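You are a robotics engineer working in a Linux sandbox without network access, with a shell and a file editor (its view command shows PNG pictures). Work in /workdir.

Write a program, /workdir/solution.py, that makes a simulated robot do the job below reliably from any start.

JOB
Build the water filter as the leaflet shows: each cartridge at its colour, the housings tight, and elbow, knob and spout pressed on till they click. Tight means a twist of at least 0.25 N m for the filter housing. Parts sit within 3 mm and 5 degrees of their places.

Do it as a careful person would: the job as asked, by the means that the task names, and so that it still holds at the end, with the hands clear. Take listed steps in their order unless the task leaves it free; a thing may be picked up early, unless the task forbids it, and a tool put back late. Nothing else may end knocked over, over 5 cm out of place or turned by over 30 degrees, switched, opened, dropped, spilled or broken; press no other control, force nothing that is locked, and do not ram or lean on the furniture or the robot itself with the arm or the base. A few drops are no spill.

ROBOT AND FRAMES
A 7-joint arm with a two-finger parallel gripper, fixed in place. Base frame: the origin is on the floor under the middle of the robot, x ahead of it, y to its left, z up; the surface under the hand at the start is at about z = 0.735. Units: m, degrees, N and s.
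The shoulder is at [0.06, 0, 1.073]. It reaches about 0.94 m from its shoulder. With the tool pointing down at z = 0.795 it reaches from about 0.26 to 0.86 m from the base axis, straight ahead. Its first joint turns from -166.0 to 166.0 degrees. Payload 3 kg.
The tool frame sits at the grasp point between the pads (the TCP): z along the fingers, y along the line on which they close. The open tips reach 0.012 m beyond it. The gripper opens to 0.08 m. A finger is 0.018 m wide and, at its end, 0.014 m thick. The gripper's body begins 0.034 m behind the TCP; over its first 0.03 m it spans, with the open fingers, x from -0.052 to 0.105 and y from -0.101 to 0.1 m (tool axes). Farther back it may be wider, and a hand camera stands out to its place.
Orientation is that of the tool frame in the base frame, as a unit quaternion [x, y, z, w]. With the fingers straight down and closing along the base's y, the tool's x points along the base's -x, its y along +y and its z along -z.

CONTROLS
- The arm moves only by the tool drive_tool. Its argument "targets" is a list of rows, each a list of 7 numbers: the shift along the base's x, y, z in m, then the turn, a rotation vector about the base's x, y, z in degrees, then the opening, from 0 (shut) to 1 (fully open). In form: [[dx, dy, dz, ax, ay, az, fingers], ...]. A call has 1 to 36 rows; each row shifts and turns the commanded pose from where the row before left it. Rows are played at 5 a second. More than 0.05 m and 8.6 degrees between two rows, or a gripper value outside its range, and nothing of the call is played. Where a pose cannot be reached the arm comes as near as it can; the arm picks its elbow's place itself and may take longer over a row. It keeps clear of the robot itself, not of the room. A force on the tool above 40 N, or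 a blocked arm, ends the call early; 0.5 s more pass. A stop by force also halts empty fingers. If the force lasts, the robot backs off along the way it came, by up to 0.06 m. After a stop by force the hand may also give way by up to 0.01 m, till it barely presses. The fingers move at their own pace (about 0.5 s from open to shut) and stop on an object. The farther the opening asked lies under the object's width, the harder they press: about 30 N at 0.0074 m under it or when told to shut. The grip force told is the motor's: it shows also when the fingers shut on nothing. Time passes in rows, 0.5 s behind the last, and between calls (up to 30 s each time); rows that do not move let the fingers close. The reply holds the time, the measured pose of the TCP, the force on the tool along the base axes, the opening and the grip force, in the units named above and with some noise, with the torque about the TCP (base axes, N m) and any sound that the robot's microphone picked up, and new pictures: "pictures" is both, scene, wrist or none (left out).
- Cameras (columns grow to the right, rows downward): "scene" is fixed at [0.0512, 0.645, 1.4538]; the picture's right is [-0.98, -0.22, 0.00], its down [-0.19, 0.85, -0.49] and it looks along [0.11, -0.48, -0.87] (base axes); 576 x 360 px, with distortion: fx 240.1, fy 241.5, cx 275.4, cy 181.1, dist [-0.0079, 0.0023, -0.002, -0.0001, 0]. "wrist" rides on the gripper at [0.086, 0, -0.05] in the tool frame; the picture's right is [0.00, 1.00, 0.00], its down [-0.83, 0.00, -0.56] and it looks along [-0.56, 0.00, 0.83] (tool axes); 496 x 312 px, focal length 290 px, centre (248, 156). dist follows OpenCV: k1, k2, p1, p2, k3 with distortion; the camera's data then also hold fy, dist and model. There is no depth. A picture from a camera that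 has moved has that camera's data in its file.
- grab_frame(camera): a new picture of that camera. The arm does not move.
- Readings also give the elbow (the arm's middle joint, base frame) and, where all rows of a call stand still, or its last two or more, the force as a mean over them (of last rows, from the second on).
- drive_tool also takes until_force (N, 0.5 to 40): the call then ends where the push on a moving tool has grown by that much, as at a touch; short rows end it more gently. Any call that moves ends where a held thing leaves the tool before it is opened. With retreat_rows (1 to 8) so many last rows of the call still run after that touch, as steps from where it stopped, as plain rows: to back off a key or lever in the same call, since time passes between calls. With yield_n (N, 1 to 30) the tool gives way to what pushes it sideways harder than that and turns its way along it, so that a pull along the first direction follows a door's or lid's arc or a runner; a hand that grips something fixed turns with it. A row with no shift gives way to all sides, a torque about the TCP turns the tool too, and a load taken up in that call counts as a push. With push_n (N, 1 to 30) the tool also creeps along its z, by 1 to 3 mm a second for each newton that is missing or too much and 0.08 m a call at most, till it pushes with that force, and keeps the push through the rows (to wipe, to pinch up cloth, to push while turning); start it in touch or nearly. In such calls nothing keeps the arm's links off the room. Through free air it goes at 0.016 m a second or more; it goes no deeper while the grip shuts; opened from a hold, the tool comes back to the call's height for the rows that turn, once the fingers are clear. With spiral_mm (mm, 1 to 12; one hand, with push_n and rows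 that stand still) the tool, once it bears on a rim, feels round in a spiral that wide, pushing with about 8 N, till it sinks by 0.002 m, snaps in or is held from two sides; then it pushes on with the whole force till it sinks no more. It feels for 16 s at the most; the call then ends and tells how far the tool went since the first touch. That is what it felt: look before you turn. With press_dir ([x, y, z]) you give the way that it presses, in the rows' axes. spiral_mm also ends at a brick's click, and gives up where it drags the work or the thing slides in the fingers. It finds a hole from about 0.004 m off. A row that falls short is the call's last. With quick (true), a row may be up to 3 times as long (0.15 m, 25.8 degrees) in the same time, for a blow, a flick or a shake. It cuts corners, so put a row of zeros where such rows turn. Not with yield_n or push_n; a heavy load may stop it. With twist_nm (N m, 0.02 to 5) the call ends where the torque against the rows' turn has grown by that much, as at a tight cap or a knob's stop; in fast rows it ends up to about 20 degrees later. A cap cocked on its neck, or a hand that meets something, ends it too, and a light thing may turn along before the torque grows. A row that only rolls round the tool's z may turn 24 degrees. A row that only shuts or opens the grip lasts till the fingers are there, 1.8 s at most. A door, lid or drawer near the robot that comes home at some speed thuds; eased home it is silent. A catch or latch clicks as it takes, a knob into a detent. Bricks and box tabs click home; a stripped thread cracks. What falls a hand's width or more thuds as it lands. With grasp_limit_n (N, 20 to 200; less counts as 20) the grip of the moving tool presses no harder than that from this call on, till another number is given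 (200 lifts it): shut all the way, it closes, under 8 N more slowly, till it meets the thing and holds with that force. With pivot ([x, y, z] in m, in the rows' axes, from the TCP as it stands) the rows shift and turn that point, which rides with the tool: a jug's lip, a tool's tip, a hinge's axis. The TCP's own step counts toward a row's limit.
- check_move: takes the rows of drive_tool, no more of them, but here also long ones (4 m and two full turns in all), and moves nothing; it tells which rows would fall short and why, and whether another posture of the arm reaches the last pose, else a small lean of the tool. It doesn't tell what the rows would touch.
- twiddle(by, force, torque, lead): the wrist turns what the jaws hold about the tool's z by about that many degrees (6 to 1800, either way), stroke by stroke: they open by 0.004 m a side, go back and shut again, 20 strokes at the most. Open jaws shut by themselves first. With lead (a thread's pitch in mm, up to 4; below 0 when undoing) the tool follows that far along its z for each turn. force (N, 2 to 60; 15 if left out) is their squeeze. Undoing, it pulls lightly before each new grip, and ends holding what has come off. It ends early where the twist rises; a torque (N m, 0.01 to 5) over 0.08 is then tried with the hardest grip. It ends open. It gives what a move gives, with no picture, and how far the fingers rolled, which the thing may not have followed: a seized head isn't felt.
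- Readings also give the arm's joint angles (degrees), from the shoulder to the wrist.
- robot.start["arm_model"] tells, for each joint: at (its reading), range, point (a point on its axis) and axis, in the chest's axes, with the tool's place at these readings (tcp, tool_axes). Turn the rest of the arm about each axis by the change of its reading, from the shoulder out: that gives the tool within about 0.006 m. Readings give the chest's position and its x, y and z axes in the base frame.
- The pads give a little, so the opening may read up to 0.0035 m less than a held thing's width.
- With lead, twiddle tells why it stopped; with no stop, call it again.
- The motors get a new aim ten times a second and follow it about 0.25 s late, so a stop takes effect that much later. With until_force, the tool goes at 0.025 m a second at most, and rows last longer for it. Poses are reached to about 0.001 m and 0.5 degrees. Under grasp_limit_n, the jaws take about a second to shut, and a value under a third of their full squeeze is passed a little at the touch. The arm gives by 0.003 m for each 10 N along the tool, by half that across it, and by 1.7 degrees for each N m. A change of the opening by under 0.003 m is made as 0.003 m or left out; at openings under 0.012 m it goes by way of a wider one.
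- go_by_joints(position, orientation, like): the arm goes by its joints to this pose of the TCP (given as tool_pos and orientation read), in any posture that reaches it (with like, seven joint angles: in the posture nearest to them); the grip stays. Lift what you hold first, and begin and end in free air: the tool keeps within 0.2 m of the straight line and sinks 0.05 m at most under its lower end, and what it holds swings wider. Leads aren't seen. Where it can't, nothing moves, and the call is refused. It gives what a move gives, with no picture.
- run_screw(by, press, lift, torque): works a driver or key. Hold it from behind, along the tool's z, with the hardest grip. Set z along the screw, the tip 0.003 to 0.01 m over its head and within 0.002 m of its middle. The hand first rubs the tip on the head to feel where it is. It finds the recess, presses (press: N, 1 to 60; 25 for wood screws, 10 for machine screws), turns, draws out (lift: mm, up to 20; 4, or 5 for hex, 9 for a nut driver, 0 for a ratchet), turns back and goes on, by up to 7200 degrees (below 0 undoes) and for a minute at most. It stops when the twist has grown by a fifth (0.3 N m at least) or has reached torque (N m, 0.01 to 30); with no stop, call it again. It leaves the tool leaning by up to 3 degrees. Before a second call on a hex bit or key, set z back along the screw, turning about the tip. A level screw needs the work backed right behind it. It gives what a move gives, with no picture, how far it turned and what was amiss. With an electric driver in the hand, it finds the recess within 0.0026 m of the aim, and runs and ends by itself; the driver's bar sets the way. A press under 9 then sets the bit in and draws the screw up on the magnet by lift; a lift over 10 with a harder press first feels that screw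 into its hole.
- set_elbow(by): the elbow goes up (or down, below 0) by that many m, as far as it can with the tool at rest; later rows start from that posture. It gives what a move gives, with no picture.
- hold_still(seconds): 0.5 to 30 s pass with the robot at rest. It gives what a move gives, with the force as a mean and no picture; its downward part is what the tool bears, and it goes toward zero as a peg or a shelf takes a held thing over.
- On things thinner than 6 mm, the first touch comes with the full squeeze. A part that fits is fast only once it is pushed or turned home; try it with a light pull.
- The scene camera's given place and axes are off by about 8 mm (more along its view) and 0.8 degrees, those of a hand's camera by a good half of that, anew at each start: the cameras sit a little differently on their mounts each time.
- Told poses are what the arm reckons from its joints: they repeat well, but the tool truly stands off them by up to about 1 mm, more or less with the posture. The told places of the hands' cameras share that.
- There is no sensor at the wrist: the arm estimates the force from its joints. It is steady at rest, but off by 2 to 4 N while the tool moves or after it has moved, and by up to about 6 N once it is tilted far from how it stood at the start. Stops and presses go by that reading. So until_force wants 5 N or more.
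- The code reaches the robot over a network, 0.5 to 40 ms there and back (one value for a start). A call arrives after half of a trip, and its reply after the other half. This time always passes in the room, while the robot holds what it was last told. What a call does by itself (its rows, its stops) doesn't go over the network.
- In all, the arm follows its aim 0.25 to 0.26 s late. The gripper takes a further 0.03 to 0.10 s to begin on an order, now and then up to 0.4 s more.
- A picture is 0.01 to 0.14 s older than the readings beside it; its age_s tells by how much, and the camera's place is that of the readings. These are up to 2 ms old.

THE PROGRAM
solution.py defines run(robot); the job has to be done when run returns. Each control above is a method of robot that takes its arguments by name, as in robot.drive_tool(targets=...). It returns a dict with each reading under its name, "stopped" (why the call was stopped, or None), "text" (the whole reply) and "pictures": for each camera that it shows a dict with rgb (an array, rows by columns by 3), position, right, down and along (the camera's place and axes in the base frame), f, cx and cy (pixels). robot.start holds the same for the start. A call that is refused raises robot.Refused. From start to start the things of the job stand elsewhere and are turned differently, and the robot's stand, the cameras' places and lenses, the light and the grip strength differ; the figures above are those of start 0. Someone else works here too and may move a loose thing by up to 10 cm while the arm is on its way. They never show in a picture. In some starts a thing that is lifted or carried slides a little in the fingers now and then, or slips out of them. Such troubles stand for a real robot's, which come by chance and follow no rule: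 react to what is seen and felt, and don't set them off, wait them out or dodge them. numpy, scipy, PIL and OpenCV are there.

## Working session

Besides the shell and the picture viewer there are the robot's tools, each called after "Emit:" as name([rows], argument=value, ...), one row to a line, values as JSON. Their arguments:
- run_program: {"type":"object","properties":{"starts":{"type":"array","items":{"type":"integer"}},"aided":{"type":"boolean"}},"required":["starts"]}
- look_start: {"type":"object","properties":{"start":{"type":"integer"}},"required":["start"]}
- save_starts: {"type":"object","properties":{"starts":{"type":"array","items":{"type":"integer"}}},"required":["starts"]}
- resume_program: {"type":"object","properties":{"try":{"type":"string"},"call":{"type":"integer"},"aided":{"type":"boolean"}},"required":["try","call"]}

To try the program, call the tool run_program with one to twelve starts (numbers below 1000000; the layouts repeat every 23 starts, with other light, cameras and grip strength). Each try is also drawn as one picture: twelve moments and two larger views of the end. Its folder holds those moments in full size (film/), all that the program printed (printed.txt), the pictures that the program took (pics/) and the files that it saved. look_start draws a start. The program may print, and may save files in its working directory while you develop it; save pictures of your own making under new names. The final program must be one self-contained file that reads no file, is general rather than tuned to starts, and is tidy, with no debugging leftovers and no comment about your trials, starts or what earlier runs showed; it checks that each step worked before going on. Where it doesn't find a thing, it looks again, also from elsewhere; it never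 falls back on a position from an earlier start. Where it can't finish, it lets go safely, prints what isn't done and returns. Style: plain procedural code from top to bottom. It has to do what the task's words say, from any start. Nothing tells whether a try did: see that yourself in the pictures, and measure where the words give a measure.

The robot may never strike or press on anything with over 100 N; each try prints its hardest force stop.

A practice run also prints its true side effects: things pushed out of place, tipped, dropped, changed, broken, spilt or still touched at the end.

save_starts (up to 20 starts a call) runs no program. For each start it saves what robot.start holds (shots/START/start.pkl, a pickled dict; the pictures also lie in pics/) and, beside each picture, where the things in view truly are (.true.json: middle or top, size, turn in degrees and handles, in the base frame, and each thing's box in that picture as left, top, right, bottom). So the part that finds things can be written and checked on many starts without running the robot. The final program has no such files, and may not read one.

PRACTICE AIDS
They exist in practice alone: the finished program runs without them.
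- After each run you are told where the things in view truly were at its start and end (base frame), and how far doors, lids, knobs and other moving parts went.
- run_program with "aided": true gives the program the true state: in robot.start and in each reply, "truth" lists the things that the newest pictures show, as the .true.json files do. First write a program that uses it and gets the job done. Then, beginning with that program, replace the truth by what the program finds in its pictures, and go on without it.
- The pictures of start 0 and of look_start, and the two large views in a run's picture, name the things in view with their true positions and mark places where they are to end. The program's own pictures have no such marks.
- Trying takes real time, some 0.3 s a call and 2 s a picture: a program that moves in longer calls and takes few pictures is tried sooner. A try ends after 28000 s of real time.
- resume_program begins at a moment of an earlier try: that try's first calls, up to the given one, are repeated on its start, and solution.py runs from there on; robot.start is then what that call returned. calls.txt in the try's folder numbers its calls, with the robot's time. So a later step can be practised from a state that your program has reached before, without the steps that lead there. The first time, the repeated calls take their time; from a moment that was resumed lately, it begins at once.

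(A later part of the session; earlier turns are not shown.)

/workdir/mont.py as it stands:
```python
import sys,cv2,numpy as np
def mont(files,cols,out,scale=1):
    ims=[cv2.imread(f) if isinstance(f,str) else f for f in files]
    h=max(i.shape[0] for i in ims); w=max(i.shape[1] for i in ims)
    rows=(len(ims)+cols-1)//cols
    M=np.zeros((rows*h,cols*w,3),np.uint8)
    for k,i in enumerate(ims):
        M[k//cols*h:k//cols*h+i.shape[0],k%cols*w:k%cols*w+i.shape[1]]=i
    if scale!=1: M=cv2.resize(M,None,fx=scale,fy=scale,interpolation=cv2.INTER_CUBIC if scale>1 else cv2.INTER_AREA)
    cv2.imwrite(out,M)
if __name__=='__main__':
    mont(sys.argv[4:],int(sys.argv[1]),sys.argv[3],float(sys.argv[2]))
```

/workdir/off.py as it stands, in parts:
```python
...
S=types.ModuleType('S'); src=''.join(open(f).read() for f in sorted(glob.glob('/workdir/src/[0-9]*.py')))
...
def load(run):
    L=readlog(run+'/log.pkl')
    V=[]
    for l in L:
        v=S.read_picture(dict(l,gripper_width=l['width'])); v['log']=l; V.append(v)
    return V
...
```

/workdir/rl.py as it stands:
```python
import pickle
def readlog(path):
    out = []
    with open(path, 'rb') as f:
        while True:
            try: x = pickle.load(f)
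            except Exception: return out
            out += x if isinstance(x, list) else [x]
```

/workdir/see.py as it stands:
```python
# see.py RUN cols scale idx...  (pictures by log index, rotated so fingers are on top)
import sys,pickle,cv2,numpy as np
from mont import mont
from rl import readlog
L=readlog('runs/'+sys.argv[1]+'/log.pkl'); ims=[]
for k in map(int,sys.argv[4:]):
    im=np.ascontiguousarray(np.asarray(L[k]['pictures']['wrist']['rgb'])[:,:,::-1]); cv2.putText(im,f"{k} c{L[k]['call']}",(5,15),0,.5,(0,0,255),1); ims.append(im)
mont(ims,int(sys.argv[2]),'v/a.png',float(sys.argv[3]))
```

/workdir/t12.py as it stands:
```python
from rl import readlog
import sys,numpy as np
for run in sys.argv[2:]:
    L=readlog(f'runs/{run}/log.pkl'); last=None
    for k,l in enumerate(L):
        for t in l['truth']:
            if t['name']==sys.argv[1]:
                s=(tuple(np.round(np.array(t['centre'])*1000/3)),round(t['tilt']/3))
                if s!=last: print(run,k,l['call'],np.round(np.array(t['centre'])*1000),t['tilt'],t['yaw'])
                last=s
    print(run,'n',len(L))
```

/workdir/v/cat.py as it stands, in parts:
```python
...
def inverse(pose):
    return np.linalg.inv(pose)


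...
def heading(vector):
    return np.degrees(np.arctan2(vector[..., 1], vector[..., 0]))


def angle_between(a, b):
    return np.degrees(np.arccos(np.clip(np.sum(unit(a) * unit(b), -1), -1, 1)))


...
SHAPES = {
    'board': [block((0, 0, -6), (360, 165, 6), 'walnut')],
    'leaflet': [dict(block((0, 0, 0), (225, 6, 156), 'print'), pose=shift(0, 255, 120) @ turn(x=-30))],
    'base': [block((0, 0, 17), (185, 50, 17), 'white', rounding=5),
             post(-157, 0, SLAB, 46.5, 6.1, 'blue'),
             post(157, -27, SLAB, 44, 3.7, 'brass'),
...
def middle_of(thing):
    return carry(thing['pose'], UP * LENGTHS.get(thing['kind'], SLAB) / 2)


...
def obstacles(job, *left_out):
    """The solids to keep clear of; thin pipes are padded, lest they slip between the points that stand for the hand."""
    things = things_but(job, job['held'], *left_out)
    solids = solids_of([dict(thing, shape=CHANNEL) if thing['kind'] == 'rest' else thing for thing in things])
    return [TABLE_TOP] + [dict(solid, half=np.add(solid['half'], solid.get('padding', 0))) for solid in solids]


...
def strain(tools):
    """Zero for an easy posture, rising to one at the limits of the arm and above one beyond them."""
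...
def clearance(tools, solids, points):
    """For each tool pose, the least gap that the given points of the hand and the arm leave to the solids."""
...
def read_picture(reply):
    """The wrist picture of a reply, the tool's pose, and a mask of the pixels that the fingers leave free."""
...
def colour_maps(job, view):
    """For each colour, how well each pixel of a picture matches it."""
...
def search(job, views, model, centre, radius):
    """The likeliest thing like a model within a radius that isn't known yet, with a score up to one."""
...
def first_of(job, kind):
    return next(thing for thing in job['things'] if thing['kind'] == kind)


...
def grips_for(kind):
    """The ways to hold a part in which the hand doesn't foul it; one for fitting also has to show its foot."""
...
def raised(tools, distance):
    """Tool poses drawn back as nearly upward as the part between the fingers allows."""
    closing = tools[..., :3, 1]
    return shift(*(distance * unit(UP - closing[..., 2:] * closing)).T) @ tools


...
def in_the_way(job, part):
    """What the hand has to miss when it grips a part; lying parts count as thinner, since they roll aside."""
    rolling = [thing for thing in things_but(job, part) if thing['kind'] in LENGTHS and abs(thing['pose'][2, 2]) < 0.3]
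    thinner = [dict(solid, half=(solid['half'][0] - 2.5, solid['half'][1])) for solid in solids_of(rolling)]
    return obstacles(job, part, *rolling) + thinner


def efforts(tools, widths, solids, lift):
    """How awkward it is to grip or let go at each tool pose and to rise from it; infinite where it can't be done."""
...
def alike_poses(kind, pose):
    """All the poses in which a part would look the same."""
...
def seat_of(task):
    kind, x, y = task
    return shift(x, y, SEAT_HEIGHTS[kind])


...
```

```bash
cd /workdir && python3 t12.py 'inlet elbow' 034_start5 | tail -4; python3 see.py 034_start5 3 1.0 211 212 213 214 215 216 && cp v/a.png v/b.png; grep -E "^\[[0-9]|GIVEN|dropped|not well" runs/034_start14/out.txt | cut -c1-150 | head -50
```

```text
034_start5 202 721 [587.  74. 785.] 3 -161.0
034_start5 203 728 [586.  76. 751.] 0 -162.0
034_start5 207 745 [626. 203. 762.] 54 -132.0
034_start5 n 595
[31 p15] ('seal', -90.0, 0) at [583. 296. 762.] up1.00 err [0.06 1.03 0.5 ] yaw 44.6 tilt 0/0 w8 cost 1.6 tilt 10 h 13 yaw -180 stop [668. 397. 804.] 
[53 p21] ('seal', -90.0, 0) at [668. 396. 797.] up0.89 err [0.24 0.18 0.09] yaw 178.5 tilt 27/27 w55 cost 0.9 tilt 10 h 8 yaw 0 direct
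[79 p30] ('seal', 0.0, 0) at [646. 234. 762.] up1.00 err [-0.2   0.75  0.28] yaw 50.3 tilt 0/0 w8 cost 1.7 tilt 5 h 13 yaw -180 stop [731. 333. 804.] 
[101 p36] ('seal', 0.0, 0) at [730. 332. 797.] up0.88 err [0.49 0.35 0.22] yaw 170.2 tilt 28/28 w55 cost 1.0 tilt 0 h 8 yaw 0 direct
[128 p45] ('seal', 90.0, 0) at [519. 359. 762.] up1.00 err [0.41 0.38 0.46] yaw 41.6 tilt 0/0 w8 cost 2.5 tilt -0 h 13 yaw -180 stop [789. 269. 804.] 
[150 p51] ('seal', 90.0, 0) at [790. 269. 797.] up0.89 err [-0.38  0.01  0.06] yaw -135.1 tilt 27/27 w55 cost 1.0 tilt 15 h 8 yaw 0 direct
[176 p60] ('carbon', 0.0, 0) at [810.  98. 796.] up1.00 err [-0.1   0.4   0.64] yaw 56.1 tilt 0/0 w33 cost 0.0 tilt 0 h 79 yaw 0 direct
[202 p68] ('mineral', 90.0, 0) at [858. -22. 796.] up1.00 err [0.13 0.35 0.75] yaw 129.4 tilt 0/0 w33 cost 0.1 tilt -10 h 79 yaw 0 direct
[228 p76] ('sediment', -90.0, 0) at [956.  -4. 785.] up1.00 err [0.25 0.3  0.77] yaw 119.6 tilt 0/0 w33 cost 3.1 tilt 40 h 79 yaw 0 direct
!! dropped sediment 237
!! GIVEN UP [('sediment', -90.0, 0)] 519
[525 p215] ('housing', -90.0, 0) at [498. 463. 808.] up1.00 err [-0.36  0.75  0.49] yaw 57.3 tilt 0/0 w52 cost 0.0 tilt 5 h 103 yaw 0 direct
!! dropped housing 534
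[615 p255] ('housing', -90.0, 0) at [408. 522. 775.] up-0.03 err [-0.7   0.21  2.24] yaw 167.8 tilt 92/92 w52 cost 4.3 tilt -20 h 103 yaw 0 direct
!! not well housing 639 False
[663 p274] ('housing', -90.0, 0) at [527. 417. 775.] up-0.02 err [0.48 0.79 0.01] yaw 150.4 tilt 91/91 w52 cost 5.4 tilt -50 h 95 yaw 0 stop [583.  26
[685 p280] ('housing', -90.0, 0) at [583.  27. 796.] up1.00 err [0.19 0.63 0.76] yaw -13.2 tilt 0/0 w52 cost 0.6 tilt 15 h 103 yaw 0 direct
!! not well housing 890 True
[1061 p364] ('housing', 0.0, 0) at [458. 621. 771.] up-0.13 err [-0.82  1.01  1.83] yaw -140.3 tilt 98/98 w52 cost 5.5 tilt -60 h 94 yaw 0 stop [256. 
!! GIVEN UP [('housing', 0.0, 0), ('housing', 90.0, 0)] 1138
[1144 p404] ('elbow', -157, 0) at [704. 169. 763.] up1.00 err [0.07 0.85 0.59] yaw -0.2 tilt 0/0 ROUGH w26 cost 3.4 tilt 15 h 21 yaw -195 stop [583.  
!! dropped elbow 1153
[1167 p411] ('elbow', -157, 0) at [680. 132. 763.] up1.00 err [-0.27  0.69  0.53] yaw 0.4 tilt 0/0 ROUGH w26 cost 3.4 tilt 15 h 21 yaw -189 stop [583.
[1189 p417] ('elbow', -157, 0) at [584.  26. 751.] up1.00 err [-0.07  0.64  0.66] yaw 0.6 tilt 0/0 ROUGH w26 cost 3.4 tilt 15 h 21 yaw -190 stop [582.
[1211 p423] ('elbow', -157, 0) at [582.  26. 751.] up1.00 err [0.55 0.98 0.5 ] yaw 1.2 tilt 0/0 ROUGH w26 cost 3.4 tilt 15 h 21 yaw -189 stop [583.  2
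[1233 p429] ('elbow', -157, 0) at [583.  26. 751.] up1.00 err [ 0.03 -0.2   0.77] yaw 1.0 tilt 0/0 ROUGH w26 cost 3.4 tilt 15 h 21 yaw -189 stop [583.
[1255 p435] ('elbow', -157, 0) at [583.  25. 751.] up1.00 err [ 0.11 -0.02  0.52] yaw 1.0 tilt 0/0 ROUGH w26 cost 3.4 tilt 15 h 21 yaw -189 stop [583.
[1277 p441] ('elbow', -157, 0) at [583.  25. 751.] up1.00 err [0.21 0.25 0.55] yaw 0.7 tilt 0/0 ROUGH w26 cost 3.4 tilt 15 h 21 yaw -189 stop [583.  2
[1299 p447] ('elbow', -157, 0) at [583.  26. 751.] up1.00 err [0.01 0.39 0.58] yaw 0.8 tilt 0/0 ROUGH w26 cost 3.4 tilt 15 h 21 yaw -189 stop [583.  2
[1321 p453] ('elbow', -157, 0) at [582.  26. 751.] up1.00 err [-0.22  0.47  0.61] yaw 0.8 tilt 0/0 ROUGH w26 cost 3.4 tilt 15 h 21 yaw -189 stop [583.
[1343 p459] ('elbow', -157, 0) at [582.  26. 751.] up1.00 err [0.9  0.57 0.69] yaw 0.5 tilt 0/0 ROUGH w26 cost 3.4 tilt 15 h 21 yaw -188 stop [583.  2
[1365 p465] ('elbow', -157, 0) at [583.  25. 751.] up1.00 err [0.26 0.14 0.42] yaw 0.8 tilt 0/0 ROUGH w26 cost 3.4 tilt 15 h 21 yaw -189 stop [583.  2
[1387 p471] ('elbow', -157, 0) at [583.  26. 751.] up1.00 err [0.17 0.88 0.41] yaw 1.4 tilt 0/0 ROUGH w26 cost 3.4 tilt 15 h 21 yaw -188 stop [583.  2
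[1409 p477] ('elbow', -157, 0) at [583.  25. 751.] up1.00 err [0.1  0.01 0.56] yaw 1.4 tilt 0/0 ROUGH w26 cost 3.4 tilt 15 h 21 yaw -188 stop [583.  2
[1431 p483] ('elbow', -157, 0) at [582.  26. 751.] up1.00 err [0.42 0.59 0.79] yaw 1.3 tilt 1/0 ROUGH w26 cost 3.4 tilt 15 h 21 yaw -188 stop [583.  2
[1453 p489] ('elbow', -157, 0) at [583.  25. 751.] up1.00 err [ 0.68 -0.15  0.72] yaw 1.1 tilt 1/0 ROUGH w26 cost 3.4 tilt 15 h 21 yaw -188 stop [583.
[1475 p495] ('elbow', -157, 0) at [583.  26. 751.] up1.00 err [0.63 0.52 0.65] yaw 1.2 tilt 1/0 ROUGH w26 cost 3.4 tilt 16 h 21 yaw -198 stop [583.  2
[1497 p501] ('elbow', -157, 0) at [583.  26. 751.] up1.00 err [0.42 0.5  0.66] yaw 0.7 tilt 1/0 ROUGH w26 cost 3.4 tilt 16 h 21 yaw -198 stop [583.  2
[1519 p507] ('elbow', -157, 0) at [583.  26. 751.] up1.00 err [0.27 0.04 0.6 ] yaw 0.3 tilt 1/0 ROUGH w26 cost 3.4 tilt 16 h 21 yaw -197 stop [583.  2
[1541 p513] ('elbow', -157, 0) at [583.  26. 751.] up1.00 err [-0.13  0.44  0.58] yaw 1.3 tilt 1/0 ROUGH w26 cost 3.4 tilt 16 h 21 yaw -197 stop [583.
[1563 p519] ('elbow', -157, 0) at [583.  26. 751.] up1.00 err [0.06 0.9  0.85] yaw -0.0 tilt 1/0 ROUGH w26 cost 3.4 tilt 16 h 21 yaw -197 stop [583.  
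[1585 p525] ('elbow', -157, 0) at [583.  26. 751.] up1.00 err [0.5  0.13 0.59] yaw 0.9 tilt 1/0 ROUGH w26 cost 3.4 tilt 16 h 21 yaw -198 stop [583.  2
[1607 p531] ('elbow', -157, 0) at [583.  26. 751.] up1.00 err [0.39 0.38 0.84] yaw 0.2 tilt 1/0 ROUGH w26 cost 3.4 tilt 16 h 21 yaw -197 stop [583.  2
[1629 p537] ('elbow', -157, 0) at [583.  25. 751.] up1.00 err [-0.1  -0.05  0.9 ] yaw 0.3 tilt 1/0 ROUGH w26 cost 3.4 tilt 16 h 21 yaw -197 stop [583.
[1651 p543] ('elbow', -157, 0) at [583.  25. 751.] up1.00 err [-0.4   0.06  0.81] yaw 0.4 tilt 2/0 ROUGH w26 cost 3.4 tilt 16 h 21 yaw -197 stop [583.
[1673 p549] ('elbow', -157, 0) at [583.  25. 751.] up1.00 err [0.46 0.1  0.8 ] yaw 0.2 tilt 2/0 ROUGH w26 cost 3.4 tilt 16 h 21 yaw -197 stop [583.  2
[1695 p555] ('elbow', -157, 0) at [583.  26. 751.] up1.00 err [-0.13  0.16  0.72] yaw 0.4 tilt 2/0 ROUGH w26 cost 3.4 tilt 16 h 21 yaw -197 stop [583.
[1717 p561] ('elbow', -157, 0) at [583.  25. 751.] up1.00 err [-0.01 -0.07  0.84] yaw 0.2 tilt 2/0 ROUGH w26 cost 3.4 tilt 16 h 21 yaw -197 stop [583.
[1739 p567] ('elbow', -157, 0) at [583.  26. 751.] up1.00 err [0.68 0.51 0.82] yaw -0.2 tilt 2/0 ROUGH w26 cost 3.4 tilt 16 h 21 yaw -197 stop [583.  
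[1761 p573] ('elbow', -157, 0) at [583.  26. 751.] up1.00 err [0.25 0.54 0.69] yaw -0.2 tilt 2/0 ROUGH w26 cost 3.4 tilt 16 h 21 yaw -197 stop [583.  
```

View /workdir/v/b.png

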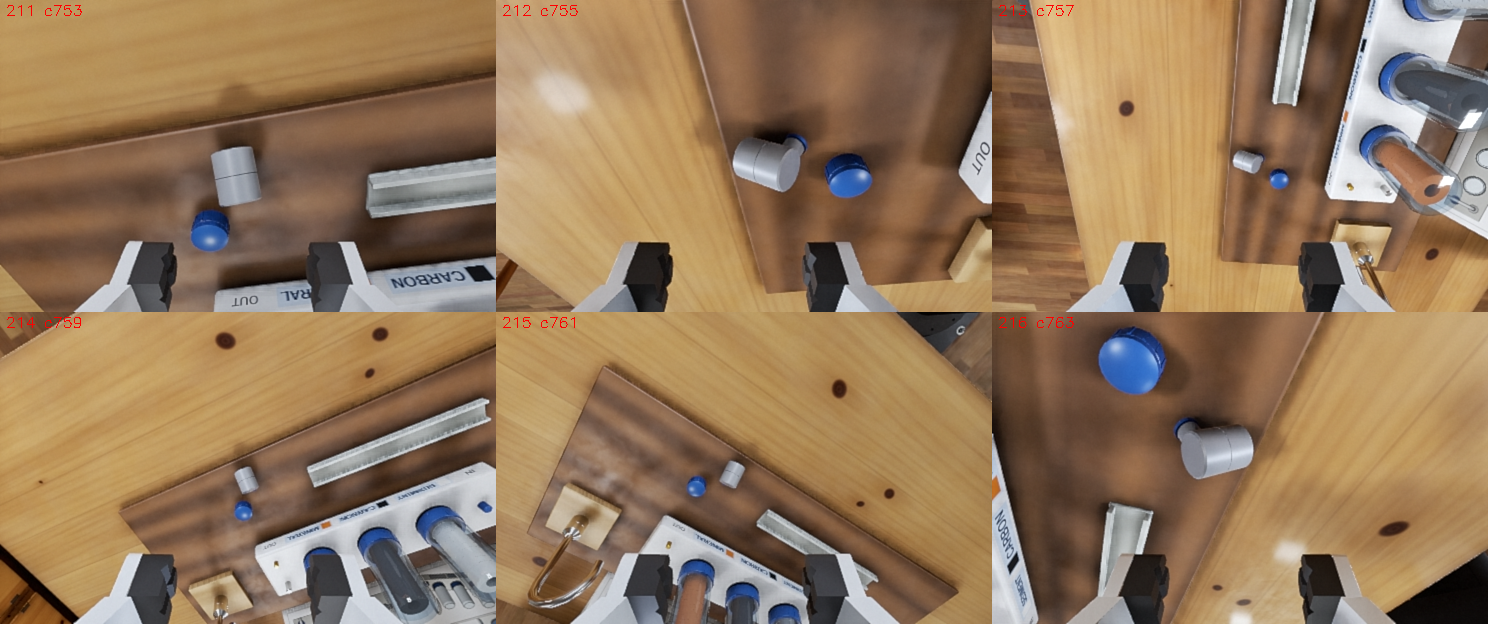

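```bash
cd /workdir && cat > t13.py <<'EOF'
# drops: where let go, where it ended
from rl import readlog
import sys,re,numpy as np,glob
np.set_printoptions(precision=0,suppress=True,linewidth=200)
N={'sediment':'sediment cartridge','carbon':'carbon cartridge','mineral':'mineral cartridge','housing':'filter housing','seal':'housing seal','knob':'tap knob','elbow':'inlet elbow','spout':'spout'}
for run in sys.argv[2:]:
    txt=open(run+'/out.txt').read().splitlines(); L=None
    for i,l in enumerate(txt):
        m=re.match(r'!! dropped (\w+) (\d+)',l)
        if m and m[1] in sys.argv[1].split(','):
            st=[x for x in txt[max(0,i-8):i] if 'left the tool' in x]
            pl=[x for x in txt[:i] if x.startswith('[')][-1]
            nx=[x for x in txt[i:] if x.startswith('[') or 'GIVEN' in x][:1]
            print(run[5:],m[1],m[2],'F' if st and 'FORCED' in st[-1] else 'nat',re.search(r'\] (\[[^\]]*\])',st[-1].split('stopped:')[1])[1] if st else '', '| from',re.search(r'at \[.*?\] up\S+',pl)[0],re.search(r'tilt \S+ h \S+',pl)[0],'| then',re.search(r'at \[.*?\] up\S+',nx[0])[0] if nx and 'GIVEN' not in nx[0] else 'LOST')
EOF
python3 t13.py sediment,carbon,mineral,housing runs/03[234]_*
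```

```text
Traceback (most recent call last):
  File "/workdir/t13.py", line 14, in <module>
    print(run[5:],m[1],m[2],'F' if st and 'FORCED' in st[-1] else 'nat',re.search(r'\] (\[[^\]]*\])',st[-1].split('stopped:')[1])[1] if st else '', '| from',re.search(r'at \[.*?\] up\S+',pl)[0],re.search(r'tilt \S+ h \S+',pl)[0],'| then',re.search(r'at \[.*?\] up\S+',nx[0])[0] if nx and 'GIVEN' not in nx[0] else 'LOST')
                                                                                                                                                             ~~~~~~~~~~~~~~~~~~~~~~~~~~~~~~~~~^^^
TypeError: 'NoneType' object is not subscriptable
```

```bash
cd /workdir && sed -i "s/,re.search(r'tilt \\\\S+ h \\\\S+',pl)\[0\]/,(re.search(r'tilt \\\\S+ h \\\\S+',pl) or [''])[0]/" t13.py && python3 t13.py sediment,carbon,mineral,housing runs/03[234]_*
```

```text
Traceback (most recent call last):
  File "/workdir/t13.py", line 14, in <module>
    print(run[5:],m[1],m[2],'F' if st and 'FORCED' in st[-1] else 'nat',re.search(r'\] (\[[^\]]*\])',st[-1].split('stopped:')[1])[1] if st else '', '| from',re.search(r'at \[.*?\] up\S+',pl)[0],(re.search(r'tilt \S+ h \S+',pl) or [''])[0],'| then',re.search(r'at \[.*?\] up\S+',nx[0])[0] if nx and 'GIVEN' not in nx[0] else 'LOST')
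                                                                                                                                                             ~~~~~~~~~~~~~~~~~~~~~~~~~~~~~~~~~^^^
TypeError: 'NoneType' object is not subscriptable
```

```bash
cd /workdir && python3 - <<'EOF'
s=open('t13.py').read()
s=s.replace("re.search(r'at \\[.*?\\] up\\S+',pl)[0]","(re.search(r'at \\[.*?\\] up\\S+',pl) or [pl[:50]])[0]").replace("re.search(r'at \\[.*?\\] up\\S+',nx[0])[0]","(re.search(r'at \\[.*?\\] up\\S+',nx[0]) or [nx[0][:50]])[0]")
open('t13.py','w').write(s)
EOF
python3 t13.py sediment,carbon,mineral,housing runs/03[234]_*
```

```text
032_start11 sediment 234 nat [0.9034, 0.2162, 0.9543] | from [226 p76] ('sediment', -90.0, 0) at [930. 151. 785 tilt -30 h 82 | then [248 p83] ('sediment', -90.0, 0) at [913. 191. 796
032_start18 mineral 234 nat [0.7221, 0.0963, 0.8618] | from [226 p76] ('mineral', 90.0, 0) at [716.  35. 784.] tilt 0 h 79 | then [254 p86] ('mineral', 90.0, 0) at [718.  35. 784.]
032_start20 housing 467 nat [0.2407, 0.4835, 0.8686] | from [459 p121] ('housing', 90.0, 0) at [348. 482. 774. tilt -50 h 95 | then [487 p131] ('housing', 90.0, 0) at [226. 519. 762.
033_start19 mineral 208 nat [0.8046, -0.0173, 0.8014] | from [200 p68] ('mineral', 90.0, 0) at [815. -48. 752.] tilt -40 h 82 | then [228 p78] ('mineral', 90.0, 0) at [819. -22. 753.]Traceback (most recent call last):
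  File "/workdir/t13.py", line 14, in <module>
    print(run[5:],m[1],m[2],'F' if st and 'FORCED' in st[-1] else 'nat',re.search(r'\] (\[[^\]]*\])',st[-1].split('stopped:')[1])[1] if st else '', '| from',(re.search(r'at \[.*?\] up\S+',pl) or [pl[:50]])[0],(re.search(r'tilt \S+ h \S+',pl) or [''])[0],'| then',(re.search(r'at \[.*?\] up\S+',nx[0]) or [nx[0][:50]])[0] if nx and 'GIVEN' not in nx[0] else 'LOST')
                                                                                                     ~~~~~~~~~~~~~~~~~~~~~~~~^^^
IndexError: list index out of range
```

```bash
cd /workdir && sed -i "s/st=\[x for x in txt\[max(0,i-8):i\] if 'left the tool' in x\]/st=[x for x in txt[max(0,i-8):i] if 'left the tool' in x and 'stopped:' in x]/; s/re.match(r'!! dropped/re.match(r'!! dropped/; s/if x.startswith('\[')\]/if re.match(r'\\\\[\\\\d+ p',x)]/" t13.py && sed -i 's/r.at \\\[\.\*?\\\] up\\S+./r"at \\[.*?\\] +up\\S+"/g' t13.py && python3 t13.py sediment,carbon,mineral,housing runs/03[234]_* | sed -E 's/\[[0-9]+ p[0-9]+\] \([^)]*\)//g'
```

```text
032_start11 sediment 234 nat [0.9034, 0.2162, 0.9543] | from  at [930. 151. 785 tilt -30 h 82 | then  at [913. 191. 796
032_start18 mineral 234 nat [0.7221, 0.0963, 0.8618] | from  at [716.  35. 784.] tilt 0 h 79 | then  at [718.  35. 784.]
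032_start20 housing 467 nat [0.2407, 0.4835, 0.8686] | from  at [348. 482. 774. tilt -50 h 95 | then  at [226. 519. 762.
033_start19 mineral 208 nat [0.8046, -0.0173, 0.8014] | from  at [815. -48. 752.] tilt -40 h 82 | then  at [819. -22. 753.]
033_start4 housing 306 nat  | from  at [538.  73. 796. tilt 10 h 103 | then  at [537.  76. 796
033_start5 mineral 209 nat [0.8199, 0.0729, 0.9175] | from  at [824.  43. 785.] tilt -5 h 79 | then  at [823.  61. 785.]
034_start0 sediment 210 F [0.8877, 0.2287, 0.9397] | from at [898. 206. 784.] up1.00 tilt -30 h 79 | then at [940. 173. 753.] up-0.01
034_start0 housing 295 F [0.4829, 0.5998, 0.9226] | from at [421. 616. 808.] up1.00 tilt -5 h 103 | then at [366. 579. 775.] up-0.02
034_start0 housing 563 nat [0.3878, 0.6369, 0.8268] | from at [479. 777. 775.] up-0.01 tilt -110 h 9 | then LOST
034_start10 sediment 255 nat [0.5901, 0.0435, 0.8595] | from at [862. 161. 753.] up0.01 tilt 80 h 80 | then at [652.  42. 785.] up1.00
034_start12 carbon 184 F [0.6158, 0.4587, 0.9333] | from at [706. 184. 796.] up1.00 tilt 5 h 79 | then at [600. 351. 764.] up-0.00
034_start12 housing 320 F [0.4869, 0.4728, 0.9567] | from at [373. 615. 775.] up-0.02 tilt 90 h 75 | then at [357. 530. 776.] up-0.00
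034_start14 sediment 237 F [0.664, 0.4056, 0.9232] | from at [956.  -4. 785.] up1.00 tilt 40 h 79 | then LOST
034_start14 housing 534 F [0.6449, 0.4153, 0.9801] | from at [498. 463. 808.] up1.00 tilt 5 h 103 | then at [408. 522. 775.] up-0.03
034_start18 sediment 188 F [0.728, 0.3008, 1.021] | from at [784. 158. 797.] up1.00 tilt 0 h 79 | then at [755. 250. 764.] up-0.00
034_start18 carbon 269 nat [0.635, 0.2311, 0.8765] | from at [611. 141. 784.] up1.00 tilt 10 h 79 | then at [624. 183. 796.] up1.00
034_start18 mineral 323 nat [0.7182, 0.2076, 0.9045] | from at [716.  35. 784.] up1.00 tilt -0 h 79 | then at [720. 180. 796.] up1.00
034_start18 housing 443 F [0.2428, 0.5513, 0.8347] | from at [298. 539. 774.] up-0.01 tilt -50 h 95 | then at [300. 733. 763.] up-0.01
034_start19 mineral 253 F [0.8199, 0.1157, 0.8311] | from at [815. -48. 752.] up0.00 tilt -40 h 82 | then at [881. 148. 765.] up0.00
034_start19 housing 607 F [0.5695, 0.4824, 0.9464] | from at [227. 495. 797.] up1.00 tilt -15 h 103 | then at [383. 315. 763.] up-0.02
034_start20 carbon 233 F [0.7257, 0.1252, 0.8729] | from at [720.  53. 796.] up1.00 tilt 5 h 79 | then at [945.  58. 785.] up1.00
034_start20 housing 671 F [0.6783, 0.2909, 0.9881] | from at [564.  29. 796.] up1.00 tilt 10 h 103 | then at [636. 226. 775.] up-0.02
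034_start22 sediment 235 F [0.6726, 0.0516, 0.8446] | from at [859.  82. 753.] up-0.01 tilt 70 h 79 | then at [659.  22. 753.] up-0.00
034_start22 housing 312 F [0.5658, 0.3323, 0.9474] | from at [408. 579. 775.] up-0.01 tilt 80 h 59 | then at [294. 448. 770.] up-0.14
034_start3 mineral 184 F [0.5719, -0.3838, 0.9481] | from at [ 535. -417.  797.] up1.00 tilt 5 h 79 | then at [ 561. -398.  797.] up1.00
034_start3 housing 471 F [0.5306, 0.1835, 0.8243] | from at [548. 180. 774.] up-0.01 tilt -50 h 95 | then at [512. 220. 773.] up0.01
034_start5 housing 259 F [0.566, 0.4962, 1.032] | from at [421. 544. 808.] up1.00 tilt 5 h 103 | then at [277. 644. 763.] up-0.01
034_start5 housing 451 nat [0.327, 0.532, 0.886] | from at [179. 517. 796.] up1.00 tilt 10 h 103 | then at [183. 524. 763.] up-0.01
034_start6 housing 262 F [0.4828, 0.5984, 0.9214] | from at [419. 616. 808.] up1.00 tilt -5 h 103 | then at [388. 654. 775.] up-0.01
034_start7 carbon 239 F [0.6613, 0.3472, 0.9343] | from at [635. 166. 796.] up1.00 tilt 10 h 79 | then at [574. 353. 764.] up0.00
034_start7 housing 636 F [0.4895, 0.5287, 0.9266] | from at [151. 505. 797.] up1.00 tilt 15 h 103 | then at [467. 545. 808.] up1.00
```

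```bash
cd /workdir && f(){ awk -v a=$2 -v b=$3 '{ if (match($0,/^\[[0-9]+ p/)) {n=substr($1,2)+0} if (n>=a && n<=b) print }' runs/034_start$1/out.txt | grep -v -E 'base_seen|stub|again base|line_up: not got|insert failed' | cut -c1-175 | head -$4; }; echo == 20; f 20 240 600 30; echo == 18; f 18 440 760 40; echo == 0; f 0 215 290 30
```

```text
== 20
[315 p115] ('sediment', -90.0, 0) at [945.  58. 785.] up1.00 err [0.71 0.79 0.84] yaw -115.5 tilt 0/0 w33 cost 2.6 tilt -40 h 79 yaw 0 direct
   still_there 0.87 0.3 [1.11 0.3  0.  ]
   gripped 32.9 28.0
   lower 33.8 [0.6  0.48] [-0.9, 1.1, 0.4] 
   measure_grip [0.88 0.88] gain -0.0 [ 0.07 -0.28  0.33] [ 0.1   0.13 -0.09] ERR [ 0.2  0.8 -0.3] tilt 0/0
   lower 0.2 [-0.46 -0.02] [-0.5, -0.2, 0.7] stopped in row 20: the force on the tool changed by as much as was asked; the commanded pose now lies on the row's line, as far al
   inspect [0.94 0.93 0.64] 0.17 [ 0.26 -0.35  0.54] [ 0.22 -0.08 -0.  ]
   find_again carbon 60 [0.0, 0.0] moved [-19.3   36.56   0.1 ]
   find_again carbon 220 [0.08, 0.0] moved [-138.18  147.14  -29.9 ]
   find_again carbon 60 [0.0, 0.0] moved [-17.91  37.76   0.05]
   find_again carbon 700 [0.06, -0.0] moved [-510.85   82.55  -11.98]
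   find_again carbon 60 [0.0, 0.0] moved [-16.68  36.22  -0.09]
   find_again carbon 900 [0.2, 0.0] moved [-536.88   87.44  -50.8 ]
   find_again carbon 60 [0.0, 0.0] moved [-18.22  36.5   -0.08]
   find_again carbon 60 [0.0, 0.0] moved [-13.45  36.87   0.05]
   find_again carbon 220 [0.07, 0.0] moved [-137.92  147.37  -29.57]
   find_again carbon 60 [0.0, 0.0] moved [-19.54  28.73  -0.04]
   find_again carbon 700 [0.06, -0.0] moved [-499.07   84.05  -11.99]
   find_again carbon 60 [0.0, 0.0] moved [-13.7   34.59  -0.1 ]
   find_again carbon 900 [0.18, -0.0] moved [-527.31   83.66  -45.46]
   find_again carbon 60 [0.01, 0.0] moved [-19.2   32.08   0.07]
   find_again carbon 60 [0.0, 0.0] moved [-13.18  37.07   0.06]
   find_again carbon 220 [0.02, 0.0] moved [-166.08  138.92   -0.03]
   find_again carbon 60 [0.0, 0.0] moved [-19.76  28.85   0.07]
   find_again carbon 700 [0.06, 0.0] moved [-513.4    82.47  -11.98]
   find_again carbon 60 [0.0, 0.0] moved [-15.19  36.13  -0.01]
   find_again carbon 900 [0.15, 0.0] moved [-526.92   83.66  -45.58]
   find_again carbon 60 [0.0, 0.0] moved [-14.97  38.48   0.19]
!! GIVEN UP [('carbon', 0.0, 0)] 539
   find_again housing 60 [0.44, 0.43] moved [-0.26  0.19  1.81]
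== 18
[527 p171] ('housing', 0.0, 0) at [300. 733. 763.] up-0.01 err [-0.08 -1.17  1.17] yaw -95.3 tilt 91/91 w52 cost 4.6 tilt 90 h 75 yaw 0 stop [580.  28. 735.] up 1.00
   still_there 0.41 0.15 [-0.53 -0.55 -0.  ]
   find_again housing 60 [0.4, 0.41] moved [0.18 0.16 0.14]
[542 p178] ('housing', 0.0, 0) at [300. 733. 763.] up-0.01 err [ 0.1  -1.01  1.32] yaw -94.0 tilt 91/91 w52 cost 4.6 tilt 90 h 75 yaw 0 stop [580.  28. 735.] up 1.00
   still_there 0.36 0.15 [-0.83 -0.63 -0.  ]
   gripped 51.3 38.4
   lower 45.4 [-0.24 -0.12] [-2.6, 0.9, 0.0] stopped in row 3: the force on the tool changed by as much as was asked; the commanded pose now lies on the row's line, as far alo
   measure_grip [0. 0.] gain 0.0 [0. 0. 0.] [0. 0. 0.] ERR [ 0.2 -1.  45.4] tilt 0/1
   lower 44.0 [ 1.79 -0.98] [-2.7, 1.0, 1.8] stopped in row 2: the force on the tool passed its limit at 43 N (the readings are from after the stop); the commanded pose is now
   find_again housing 60 [0.27, 0.04] moved [  7.24  -2.15 -43.82]
[564 p184] ('housing', 0.0, 0) at [589.  24. 796.] up1.00 err [-0.01  0.44  0.2 ] yaw 66.4 tilt 0/0 w52 cost 0.2 tilt 10 h 103 yaw 0 direct
   still_there 0.84 0.18 [ 0.46 -0.12 -0.  ]
   gripped 52.6 39.1
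   lower 124.5 [-0.1  -0.07] [0.0, 2.0, 0.8] 
   measure_grip [0.88 0.87] gain 0.01 [ 0.03 -0.05  0.03] [-0.02  0.04 -0.  ] ERR [ 0.  -0.2 -0.1] tilt 0/0
   lower 32.1 [-0.05 -0.28] [1.5, 2.1, -1.0] 
   lower 22.5 [ 0.45 -0.28] [0.6, 2.1, -0.8] 
   measure_grip [0.85 0.84] gain 0.0 [ 0.08 -0.1  -0.26] [ 0.03 -0.03  0.  ] ERR [0.7 0.5 0.5] tilt 0/0
   lower 8.4 [-0.39  0.44] [1.0, 0.2, 2.2] stopped in row 9: the force on the tool changed by as much as was asked; the commanded pose now lies on the row's line, as far along
   stroke 0 -140 [ 0.  0. -1.]
   turned 140 [-0.48, -0.03, -0.16] [-1.6, -0.3, 4.2] 
   turned 280 [-0.25, -0.18, -0.04] [0.4, -0.1, 3.4] 
   turned 420 [-0.32, -0.04, -0.03] [-0.2, 1.3, 3.7] 
   turned 560 [-0.5, -0.18, -0.07] [-0.9, 2.4, 3.9] 
   turned 700 [-0.3, -0.08, 0.01] [-0.8, 1.6, 4.8] 
   turned 840 [-0.53, 0.11, -0.09] [1.2, 2.2, 3.3] 
   turned 980 [-0.27, -0.06, -0.2] [-0.2, 1.5, 2.2] 
   turned 1083 [-0.05, 0.11, -0.18] [1.9, 1.2, 0.1] stopped in row 21: the torque grew by the amount asked; the 
   turned 1086 [-0.52, 0.26, -0.01] [0.7, 1.4, 1.6] stopped in row 3: the torque grew by the amount asked; the c
   inspect [0.87 0.87 0.9 ] 0.15 [-0.13  0.2   0.45] [0.29 0.19 0.  ]
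   find_again housing 60 [0.0, -0.0] moved [ 51.4  -23.47   0.02]
   find_again housing 220 [0.02, 0.0] moved [200.16 -93.21  12.01]
   find_again housing 60 [0.0, -0.0] moved [ 48.36 -22.29  -0.02]
   find_again housing 700 [0.13, 0.0] moved [-47.09 494.24 -41.54]
   find_again housing 60 [0.01, 0.0] moved [ 50.36 -14.44  12.02]
   find_again housing 900 [0.13, 0.0] moved [-101.52  438.31  -33.99]
   find_again housing 60 [0.0, -0.0] moved [ 49.54 -24.88   0.01]
   find_again housing 60 [0.0, 0.0] moved [48.83 25.68 12.03]
   find_again housing 220 [0.02, 0.0] moved [187.65 -80.69  12.01]
   find_again housing 60 [0.0, -0.0] moved [ 49.58 -19.53   0.  ]
== 0
[236 p81] ('sediment', -90.0, 0) at [940. 173. 753.] up-0.01 err [-0.35 -0.48  0.58] yaw 175.9 tilt 90/90 NO PLAN
   find_again mineral 60 [0.52, 0.57] moved [-0.19 -0.09 -0.14]
[242 p84] ('mineral', 90.0, 0) at [697.  49. 752.] up0.00 err [0.36 0.23 1.39] yaw -178.8 tilt 90/90 w33 cost 5.9 tilt -40 h 82 yaw 0 direct
   still_there 0.63 0.29 [-0.45 -0.1  -0.  ]
   gripped 33.4 29.8
   lower 34.0 [ 0.78 -0.01] [0.7, 0.6, -0.2] 
   measure_grip [0.77 0.89] gain 0.03 [-0.64 -0.33  1.24] [ 0.14 -0.21 -0.11] ERR [ 0.4  0.2 -0.3] tilt 1/0
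   lower -0.7 [-0.09  0.1 ] [-1.6, 1.4, -0.3] stopped in row 21: the force on the tool changed by as much as was asked; the commanded pose now lies on the row's line, as far a
   inspect [0.96 0.96 0.62] 0.43 [ 0.44 -0.13  0.25] [ 0.17  0.04 -0.  ]
   find_again sediment 60 [0.57, 0.67] moved [-0.   -0.02 -0.04]
[268 p92] ('sediment', -90.0, 0) at [940. 173. 753.] up-0.00 err [-0.35 -0.5   0.53] yaw 176.5 tilt 90/90 NO PLAN
   find_again sediment 60 [0.57, 0.73] moved [-0.05  0.   -0.06]
[274 p95] ('sediment', -90.0, 0) at [940. 173. 752.] up-0.00 err [-0.41 -0.5   0.47] yaw 177.4 tilt 90/90 NO PLAN
   find_again sediment 60 [0.58, 0.73] moved [-0.13 -0.07  0.03]
[280 p98] ('sediment', -90.0, 0) at [940. 173. 753.] up-0.00 err [-0.53 -0.57  0.5 ] yaw 177.0 tilt 90/90 NO PLAN
!! GIVEN UP [('sediment', -90.0, 0)] 280
   find_again housing 60 [0.42, 0.57] moved [-0.06  0.01  0.25]
[286 p101] ('housing', -90.0, 0) at [421. 616. 808.] up1.00 err [ 0.13 -0.47  0.49] yaw 46.7 tilt 0/0 w52 cost 0.1 tilt -5 h 103 yaw 0 direct
   still_there 0.85 0.32 [ 0.06  0.33 -0.  ]
   gripped 53.4 29.3
   [call 295 drive_tool stopped: FORCED in row 3: the held thing left the tool; the commanded pose is now the measured one] [0.4829, 0.5998, 0.9226] [57.3, 39.1, -3.2, 84.7, 2
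!! dropped housing 295
   find_again housing 60 [0.04, 0.01] moved [-49.33 -20.6   -0.01]
   find_again housing 220 [0.45, 0.0] moved [-116.7   -20.67  -32.26]
   find_again housing 60 [0.42, 0.44] moved [-0.22  0.16 -0.26]
```

```bash
cd /workdir && f(){ awk -v a=$2 -v b=$3 '{ if (match($0,/^\[[0-9]+ p/)) {n=substr($1,2)+0} if (n>=a && n<=b) print }' runs/034_start$1/out.txt | grep -v -E 'base_seen|stub|again base|line_up: not got|insert failed' | cut -c1-175 | head -$4; }; echo == 14; f 14 228 228 16;  f 14 525 1070 90 | grep -v turned; python3 t12.py 'sediment cartridge' 034_start14
```

```text
== 14
[228 p76] ('sediment', -90.0, 0) at [956.  -4. 785.] up1.00 err [0.25 0.3  0.77] yaw 119.6 tilt 0/0 w33 cost 3.1 tilt 40 h 79 yaw 0 direct
   still_there 0.85 0.31 [-0.44 -0.09  0.  ]
   gripped 33.7 26.2
   [call 237 drive_tool stopped: FORCED in row 32: the held thing left the tool; the commanded pose is now the measured one] [0.664, 0.4056, 0.9232] [50.6, 48.3, -11.4, 71.9, 
!! dropped sediment 237
   find_again sediment 60 [0.02, 0.02] moved [13.52 24.25  0.24]
   find_again sediment 220 [0.2, 0.01] moved [ 71.32  81.38 -65.88]
   find_again sediment 60 [0.02, 0.01] moved [-8.62 52.78  0.14]
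   find_again sediment 700 [0.24, 0.01] moved [-606.46  278.15  -82.12]
   find_again sediment 60 [0.02, 0.01] moved [ 22.13 -20.53   0.  ]
   find_again sediment 900 [0.13, 0.01] moved [-718.67  280.55  -46.5 ]
   find_again sediment 60 [0.01, 0.01] moved [-32.14 -18.37  -0.16]
   find_again sediment 60 [0.02, 0.02] moved [14.38 25.5   0.22]
   find_again sediment 220 [0.2, 0.01] moved [ 72.55  81.63 -67.2 ]
   find_again sediment 60 [0.01, 0.01] moved [ 22.66  46.44 -34.36]
   find_again sediment 700 [0.23, 0.01] moved [-601.79  274.85  -78.  ]
[525 p215] ('housing', -90.0, 0) at [498. 463. 808.] up1.00 err [-0.36  0.75  0.49] yaw 57.3 tilt 0/0 w52 cost 0.0 tilt 5 h 103 yaw 0 direct
   still_there 0.84 0.35 [0.26 0.39 0.  ]
   gripped 52.5 25.8
   [call 534 drive_tool stopped: FORCED in row 8: the held thing left the tool; the commanded pose is now the measured one] [0.6449, 0.4153, 0.9801] [21.7, 40.1, 19.6, 74.3, -
!! dropped housing 534
   find_again housing 60 [0.01, 0.01] moved [-3.65 -0.83 -0.03]
   find_again housing 220 [0.11, 0.02] moved [-138.04   68.18  -34.48]
   find_again housing 60 [0.02, 0.01] moved [ 28.99 -57.2   -0.  ]
   find_again housing 700 [0.15, 0.02] moved [-158.46   87.28  -55.64]
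   find_again housing 60 [0.01, 0.01] moved [-5.83 18.86 -0.  ]
   find_again housing 900 [0.16, 0.02] moved [-147.97   92.12  -56.5 ]
   find_again housing 60 [0.01, 0.01] moved [ 44.65 -32.01  -0.  ]
   find_again housing 60 [0.32, 0.12] moved [-13.73   7.64   1.11]
[615 p255] ('housing', -90.0, 0) at [408. 522. 775.] up-0.03 err [-0.7   0.21  2.24] yaw 167.8 tilt 92/92 w52 cost 4.3 tilt -20 h 103 yaw 0 direct
   still_there 0.55 0.17 [-2.95  0.56 -0.  ]
   gripped 51.8 26.3
   lower 123.6 [-0.2   0.16] [1.4, 0.7, -1.4] 
   measure_grip [0.28 0.92] gain 0.31 [-45.17   0.27   3.58] [ -0.15 -24.02   0.02] ERR [0.2 0.9 0.2] tilt 24/24
   lower 33.0 [-0.07  0.66] [0.5, -1.3, -1.1] 
   lower 22.2 [0.07 0.13] [0.6, -0.6, -1.1] 
   measure_grip [0. 0.] gain 0.04 [0. 0. 0.] [0. 0. 0.] ERR [0.  0.  0.8] tilt 0/0
   lower 12.1 [0.07 0.33] [-0.9, -2.2, -0.2] stopped in row 9: the force on the tool changed by as much as was asked; the commanded pose now lies on the row's line, as far alo
   inspect [0.26 0.26 0.3 ] 0.01 [ 0.48 -0.47  7.82] [ 1.23  0.48 -0.02]
!! not well housing 639 False
   find_again housing 60 [0.03, 0.02] moved [ 42.75  44.37 -48.35]
   find_again housing 220 [0.51, 0.02] moved [-139.11   13.    -80.24]
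   find_again housing 60 [0.42, 0.58] moved [ 0.13  0.16 -0.6 ]
[663 p274] ('housing', -90.0, 0) at [527. 417. 775.] up-0.02 err [0.48 0.79 0.01] yaw 150.4 tilt 91/91 w52 cost 5.4 tilt -50 h 95 yaw 0 stop [583.  26. 735.] up 1.00
   still_there 0.86 0.37 [-0.5   0.15 -0.  ]
   gripped 53.5 26.0
   lower 34.6 [0.05 0.11] [-1.3, -2.5, -1.2] 
   measure_grip [0.81 0.78] gain 0.06 [0.38 0.17 0.36] [-0.08  0.11  0.1 ] ERR [ 0.6 -0.1  0.2] tilt 0/0
   lower 7.5 [0.17 0.14] [-0.8, -2.4, -1.6] 
   lower 0.4 [ 0.77 -0.11] [-1.0, -2.6, -2.3] stopped in row 7: the force on the tool changed by as much as was asked; the commanded pose now lies on the row's line, as far al
   find_again housing 60 [0.33, 0.47] moved [0.18 0.65 0.34]
[685 p280] ('housing', -90.0, 0) at [583.  27. 796.] up1.00 err [0.19 0.63 0.76] yaw -13.2 tilt 0/0 w52 cost 0.6 tilt 15 h 103 yaw 0 direct
   still_there 0.8 0.21 [ 0.56  0.07 -0.  ]
   gripped 53.5 25.5
   lower 124.3 [0.65 0.07] [-0.1, -0.4, 0.1] 
   measure_grip [0.9  0.91] gain 0.01 [-0.43 -0.01 -0.24] [ 0.01 -0.14  0.  ] ERR [0.3 0.5 0.6] tilt 0/0
   lower 32.5 [ 0.14 -0.59] [-0.1, -1.4, -2.3] 
   lower 22.7 [-0.06 -0.34] [-0.4, 0.4, -1.1] 
   measure_grip [0.87 0.86] gain 0.01 [ 0.11 -0.08  0.07] [0.05 0.16 0.01] ERR [0.  0.3 0.9] tilt 0/0
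   lower 9.7 [ 1.26 -1.44] [-0.5, -2.8, 0.1] stopped in row 9: the force on the tool changed by as much as was asked; the commanded pose now lies on the row's line, as far alo
   stroke -330 -355 [ 0.  0. -1.]
   inspect [0.57 0.69 0.67] 0.1 [0.38 0.34 6.4 ] [ 0.03 -0.1  -0.  ]
034_start14 0 2 [956.  -4. 784.] 0 -108.0
034_start14 77 241 [751. 480. 764.] 90 -113.0
034_start14 256 624 [753. 479. 764.] 90 -114.0
034_start14 260 637 [749. 459. 764.] 90 -91.0
034_start14 285 888 [749. 459. 763.] 90 -92.0
034_start14 n 645
```

```bash
cd /workdir && grep -H swivel runs/034_*/out.txt | cut -c6-200; grep -H -m1 "('knob'" runs/03[234]_*/out.txt | cut -c6-170 | grep -v direct
```

```text
034_start0/out.txt:   swivel 901 77.0 err [ 0.5   0.12 -0.46] yaw 0.1 tilt 6/6
034_start0/out.txt:   swivelled None [0.1, -0.1, 0.3]
034_start0/out.txt:   swivel done 916 143.0 err [-0.23 -0.34 -0.18] yaw -0.2 tilt 6/6
034_start10/out.txt:   swivel 775 73.0 err [ 1.66 -0.59 -1.77] yaw 4.2 tilt 7/7
034_start10/out.txt:   swivel 784 71.0 err [ 1.02 -0.85  0.37] yaw -0.4 tilt 7/7
034_start10/out.txt:   swivelled None [-3.2, -0.2, -0.3]
034_start10/out.txt:   swivel done 800 162.0 err [ 0.58 -0.94  1.44] yaw 0.5 tilt 6/7
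034_start12/out.txt:   swivel 777 78.0 err [ 1.02 -3.02 -1.86] yaw 1.9 tilt 6/7
034_start12/out.txt:   swivelled None [-1.3, 0.1, 3.0]
034_start12/out.txt:   swivel done 793 158.0 err [ 0.24 -0.9   0.53] yaw -0.4 tilt 6/6
034_start14/out.txt:   swivel 1849 67.0 err [ 2.2   2.22 -1.03] yaw -2.3 tilt 5/7
034_start14/out.txt:   swivelled None [-0.3, -1.4, 2.0]
034_start14/out.txt:   swivel done 1865 131.0 err [0.38 0.42 2.37] yaw -0.0 tilt 6/6
034_start18/out.txt:   swivel 845 75.0 err [ 0.21 -0.5  -0.13] yaw -0.2 tilt 6/6
034_start18/out.txt:   swivelled None [1.1, 0.9, -0.7]
034_start18/out.txt:   swivel done 861 155.0 err [-0.19 -0.22  0.74] yaw -0.1 tilt 6/6
034_start19/out.txt:   swivel 902 75.0 err [-0.22  0.88 -0.45] yaw -0.3 tilt 7/7
034_start19/out.txt:   swivelled None [0.5, 0.5, 0.0]
034_start19/out.txt:   swivel done 917 140.0 err [-0.46  0.91  2.01] yaw -0.6 tilt 6/7
034_start20/out.txt:   swivel 1028 77.0 err [ 1.2   0.66 -0.94] yaw 0.3 tilt 7/7
034_start20/out.txt:   swivelled None [0.2, -0.9, -1.3]
034_start20/out.txt:   swivel done 1043 142.0 err [1.12 0.69 0.36] yaw 0.1 tilt 6/6
034_start22/out.txt:   swivel 837 85.0 err [ 2.56 -0.32 -1.74] yaw 0.9 tilt 5/7
034_start22/out.txt:   swivelled None [-1.4, 0.3, 0.6]
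034_start22/out.txt:   swivel done 853 155.0 err [0.66 0.13 0.95] yaw -0.2 tilt 6/6
034_start3/out.txt:   swivel 773 74.0 err [ 0.76  0.58 -0.37] yaw -2.0 tilt 7/7
034_start3/out.txt:   swivelled None [-0.9, 0.9, -0.1]
034_start3/out.txt:   swivel done 788 166.0 err [-0.05 -0.47  0.73] yaw 0.5 tilt 6/7
034_start5/out.txt:   swivel 1036 75.0 err [ 0.22 -0.55  0.26] yaw -0.4 tilt 6/7
034_start5/out.txt:   swivelled None [1.4, 2.1, 0.6]
034_start5/out.txt:   swivel done 1051 154.0 err [-0.04 -0.55  1.08] yaw -0.4 tilt 6/6
034_start6/out.txt:   swivel 683 72.0 err [-3.37  2.47 -2.92] yaw -0.5 tilt 8/7
034_start6/out.txt:   swivelled None [1.4, -0.2, -0.5]
034_start6/out.txt:   swivel done 699 149.0 err [-2.2   2.16 -0.46] yaw -3.8 tilt 6/6
034_start7/out.txt:   swivel 764 96.0 err [ 0.48 -0.34 -1.01] yaw 0.6 tilt 6/7
034_start7/out.txt:   swivelled None [-2.2, -1.6, 1.4]
034_start7/out.txt:   swivel done 780 164.0 err [-0.13  0.27  0.74] yaw 0.3 tilt 6/6
034_start20/out.txt:[1050 p342] ('knob', 157, -27) at [710. 158. 756.] up1.00 err [0.94 1.16 0.45] yaw 8.8 tilt 0/0 ROUGH w26 cost 6.4 tilt 30 h 18 yaw -247 stop [45
```

```bash
cd /workdir && cp -r src src_bak7 && cat > t14.py <<'EOF'
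from off import *
import sys
def jobat(run,call):
    run='/workdir/runs/'+run
    job=pickle.load(open(f'{run}/job{call}.pkl','rb'))
    for t in job['things']:
        old=t['shape']; t.setdefault('doubts',[]); t['shape']=S.SHAPES[t['kind']]+[dict({'rounding':0},**p) for p in old[len(S.SHAPES[t['kind']]):]]
    L=[]
    with open(job.get('source',run)+'/log.pkl','rb') as f:
        for _ in range(12): L.append(pickle.load(f))
    job['survey']=[S.read_picture(dict(l,gripper_width=l['width'])) for l in L]
    return job
def tell(plan):
    if not plan: return 'NONE'
    g=S.inverse(plan['pose'])@plan['tool']
    return 'ROUGH '*plan['rough']+f"w{plan['width']:.0f} cost {plan['cost']:.1f} rel {S.angle_between(g[:3,2],-S.UP):.0f} at {g[:3,3].round()} pick tilt {S.angle_between(plan['tool'][:3,2],-S.UP):.0f} "+('direct' if plan['direct'] else f"stop {plan['goal'][:3,3].round()} lean {S.angle_between(plan['goal'][:3,2],S.UP):.0f}")
TASK={k:(k,x,y) for st in S.STEPS for k,x,y in st}
if __name__=='__main__':
    job=jobat('034_start20',1050); part=S.first_of(job,'knob')
    for t in job['things']: print(t['kind'],S.middle_of(t).round(),t['pose'][2,2].round(2))
    print(S.heading(job['base']['pose'][:3,0]))
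    solids=S.in_the_way(job,part); g=S.grips_for('knob'); seat=job['base']['pose']@S.seat_of(TASK['knob'])
    pick=S.efforts(S.alike_poses('knob',part['pose'])[:,None]@g['pose'],g['width'],solids,40)
    place=S.efforts(S.alike_poses('knob',seat)[:,None]@g['pose'][g['final']],g['width'][g['final']],solids,20)
    print(pick.min(0)[g['final']]); print(place.min(0))
    tools=(S.alike_poses('knob',seat)[:,None]@g['pose'][g['final']]).reshape(-1,4,4)
    print('strain ok',(S.strain(tools)<.95).sum(),len(tools))
    for th in job['things']:
        if th is not part:
            c=np.min([S.clearance(S.raised(tools,d),S.obstacles(dict(job,things=[th])),S.BODY_POINTS) for d in (0,35,75)],0)
            print(th['kind'],((c>3.5)&(S.strain(tools)<.95)).sum())
EOF
python3 t14.py
```

```text
base [686. 376. 764.] 1.0
board [659. 347. 764.] 1.0
leaflet [659. 347. 764.] 1.0
stand [910. 189. 764.] 1.0
rest [538. 331. 764.] 1.0
carbon [726. 125. 796.] 1.0
knob [710. 158. 756.] 1.0
spout [903. 182. 847.] 0.99
-45.775947750056226
[inf inf inf inf inf inf inf inf inf inf inf inf inf inf inf inf inf inf inf inf inf inf inf inf inf inf]
[ inf  inf  inf  inf  inf  inf  inf  inf 2.63  inf  inf  inf  inf 2.55 1.53 1.29 1.83  inf  inf  inf  inf 2.22 3.16  inf  inf 3.13]
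strain ok 856 1248
base 107
board 856
leaflet 856
stand 856
rest 856
carbon 783
spout 748
```

```bash
cd /workdir && cat > t15.py <<'EOF'
from t14 import *
ims=[]
for run,call,k in (('034_start12',1157,382),('034_start20',1808,558),('034_start22',942,281),('034_start0',1041,369)):
    c=min((int(f.split('job')[-1][:-4]) for f in glob.glob(f'runs/{run}/job*.pkl')),key=lambda x:abs(x-call))
    job=jobat(run,c); L=readlog(f'runs/{run}/log.pkl'); k=max(i for i,l in enumerate(L) if l['call']<=c)
    v=S.read_picture(dict(L[k],gripper_width=L[k]['width'])); m=S.colour_maps(job,v)
    ims.append((v['rgb'][:,:,::-1]*255).astype(np.uint8))
    for n in ('chrome','clear'): ims.append(cv2.cvtColor((m[n].astype(np.float32)*255).astype(np.uint8),cv2.COLOR_GRAY2BGR))
mont(ims,3,'v/a.png')
EOF
python3 t15.py
```

```text
(no output)
```

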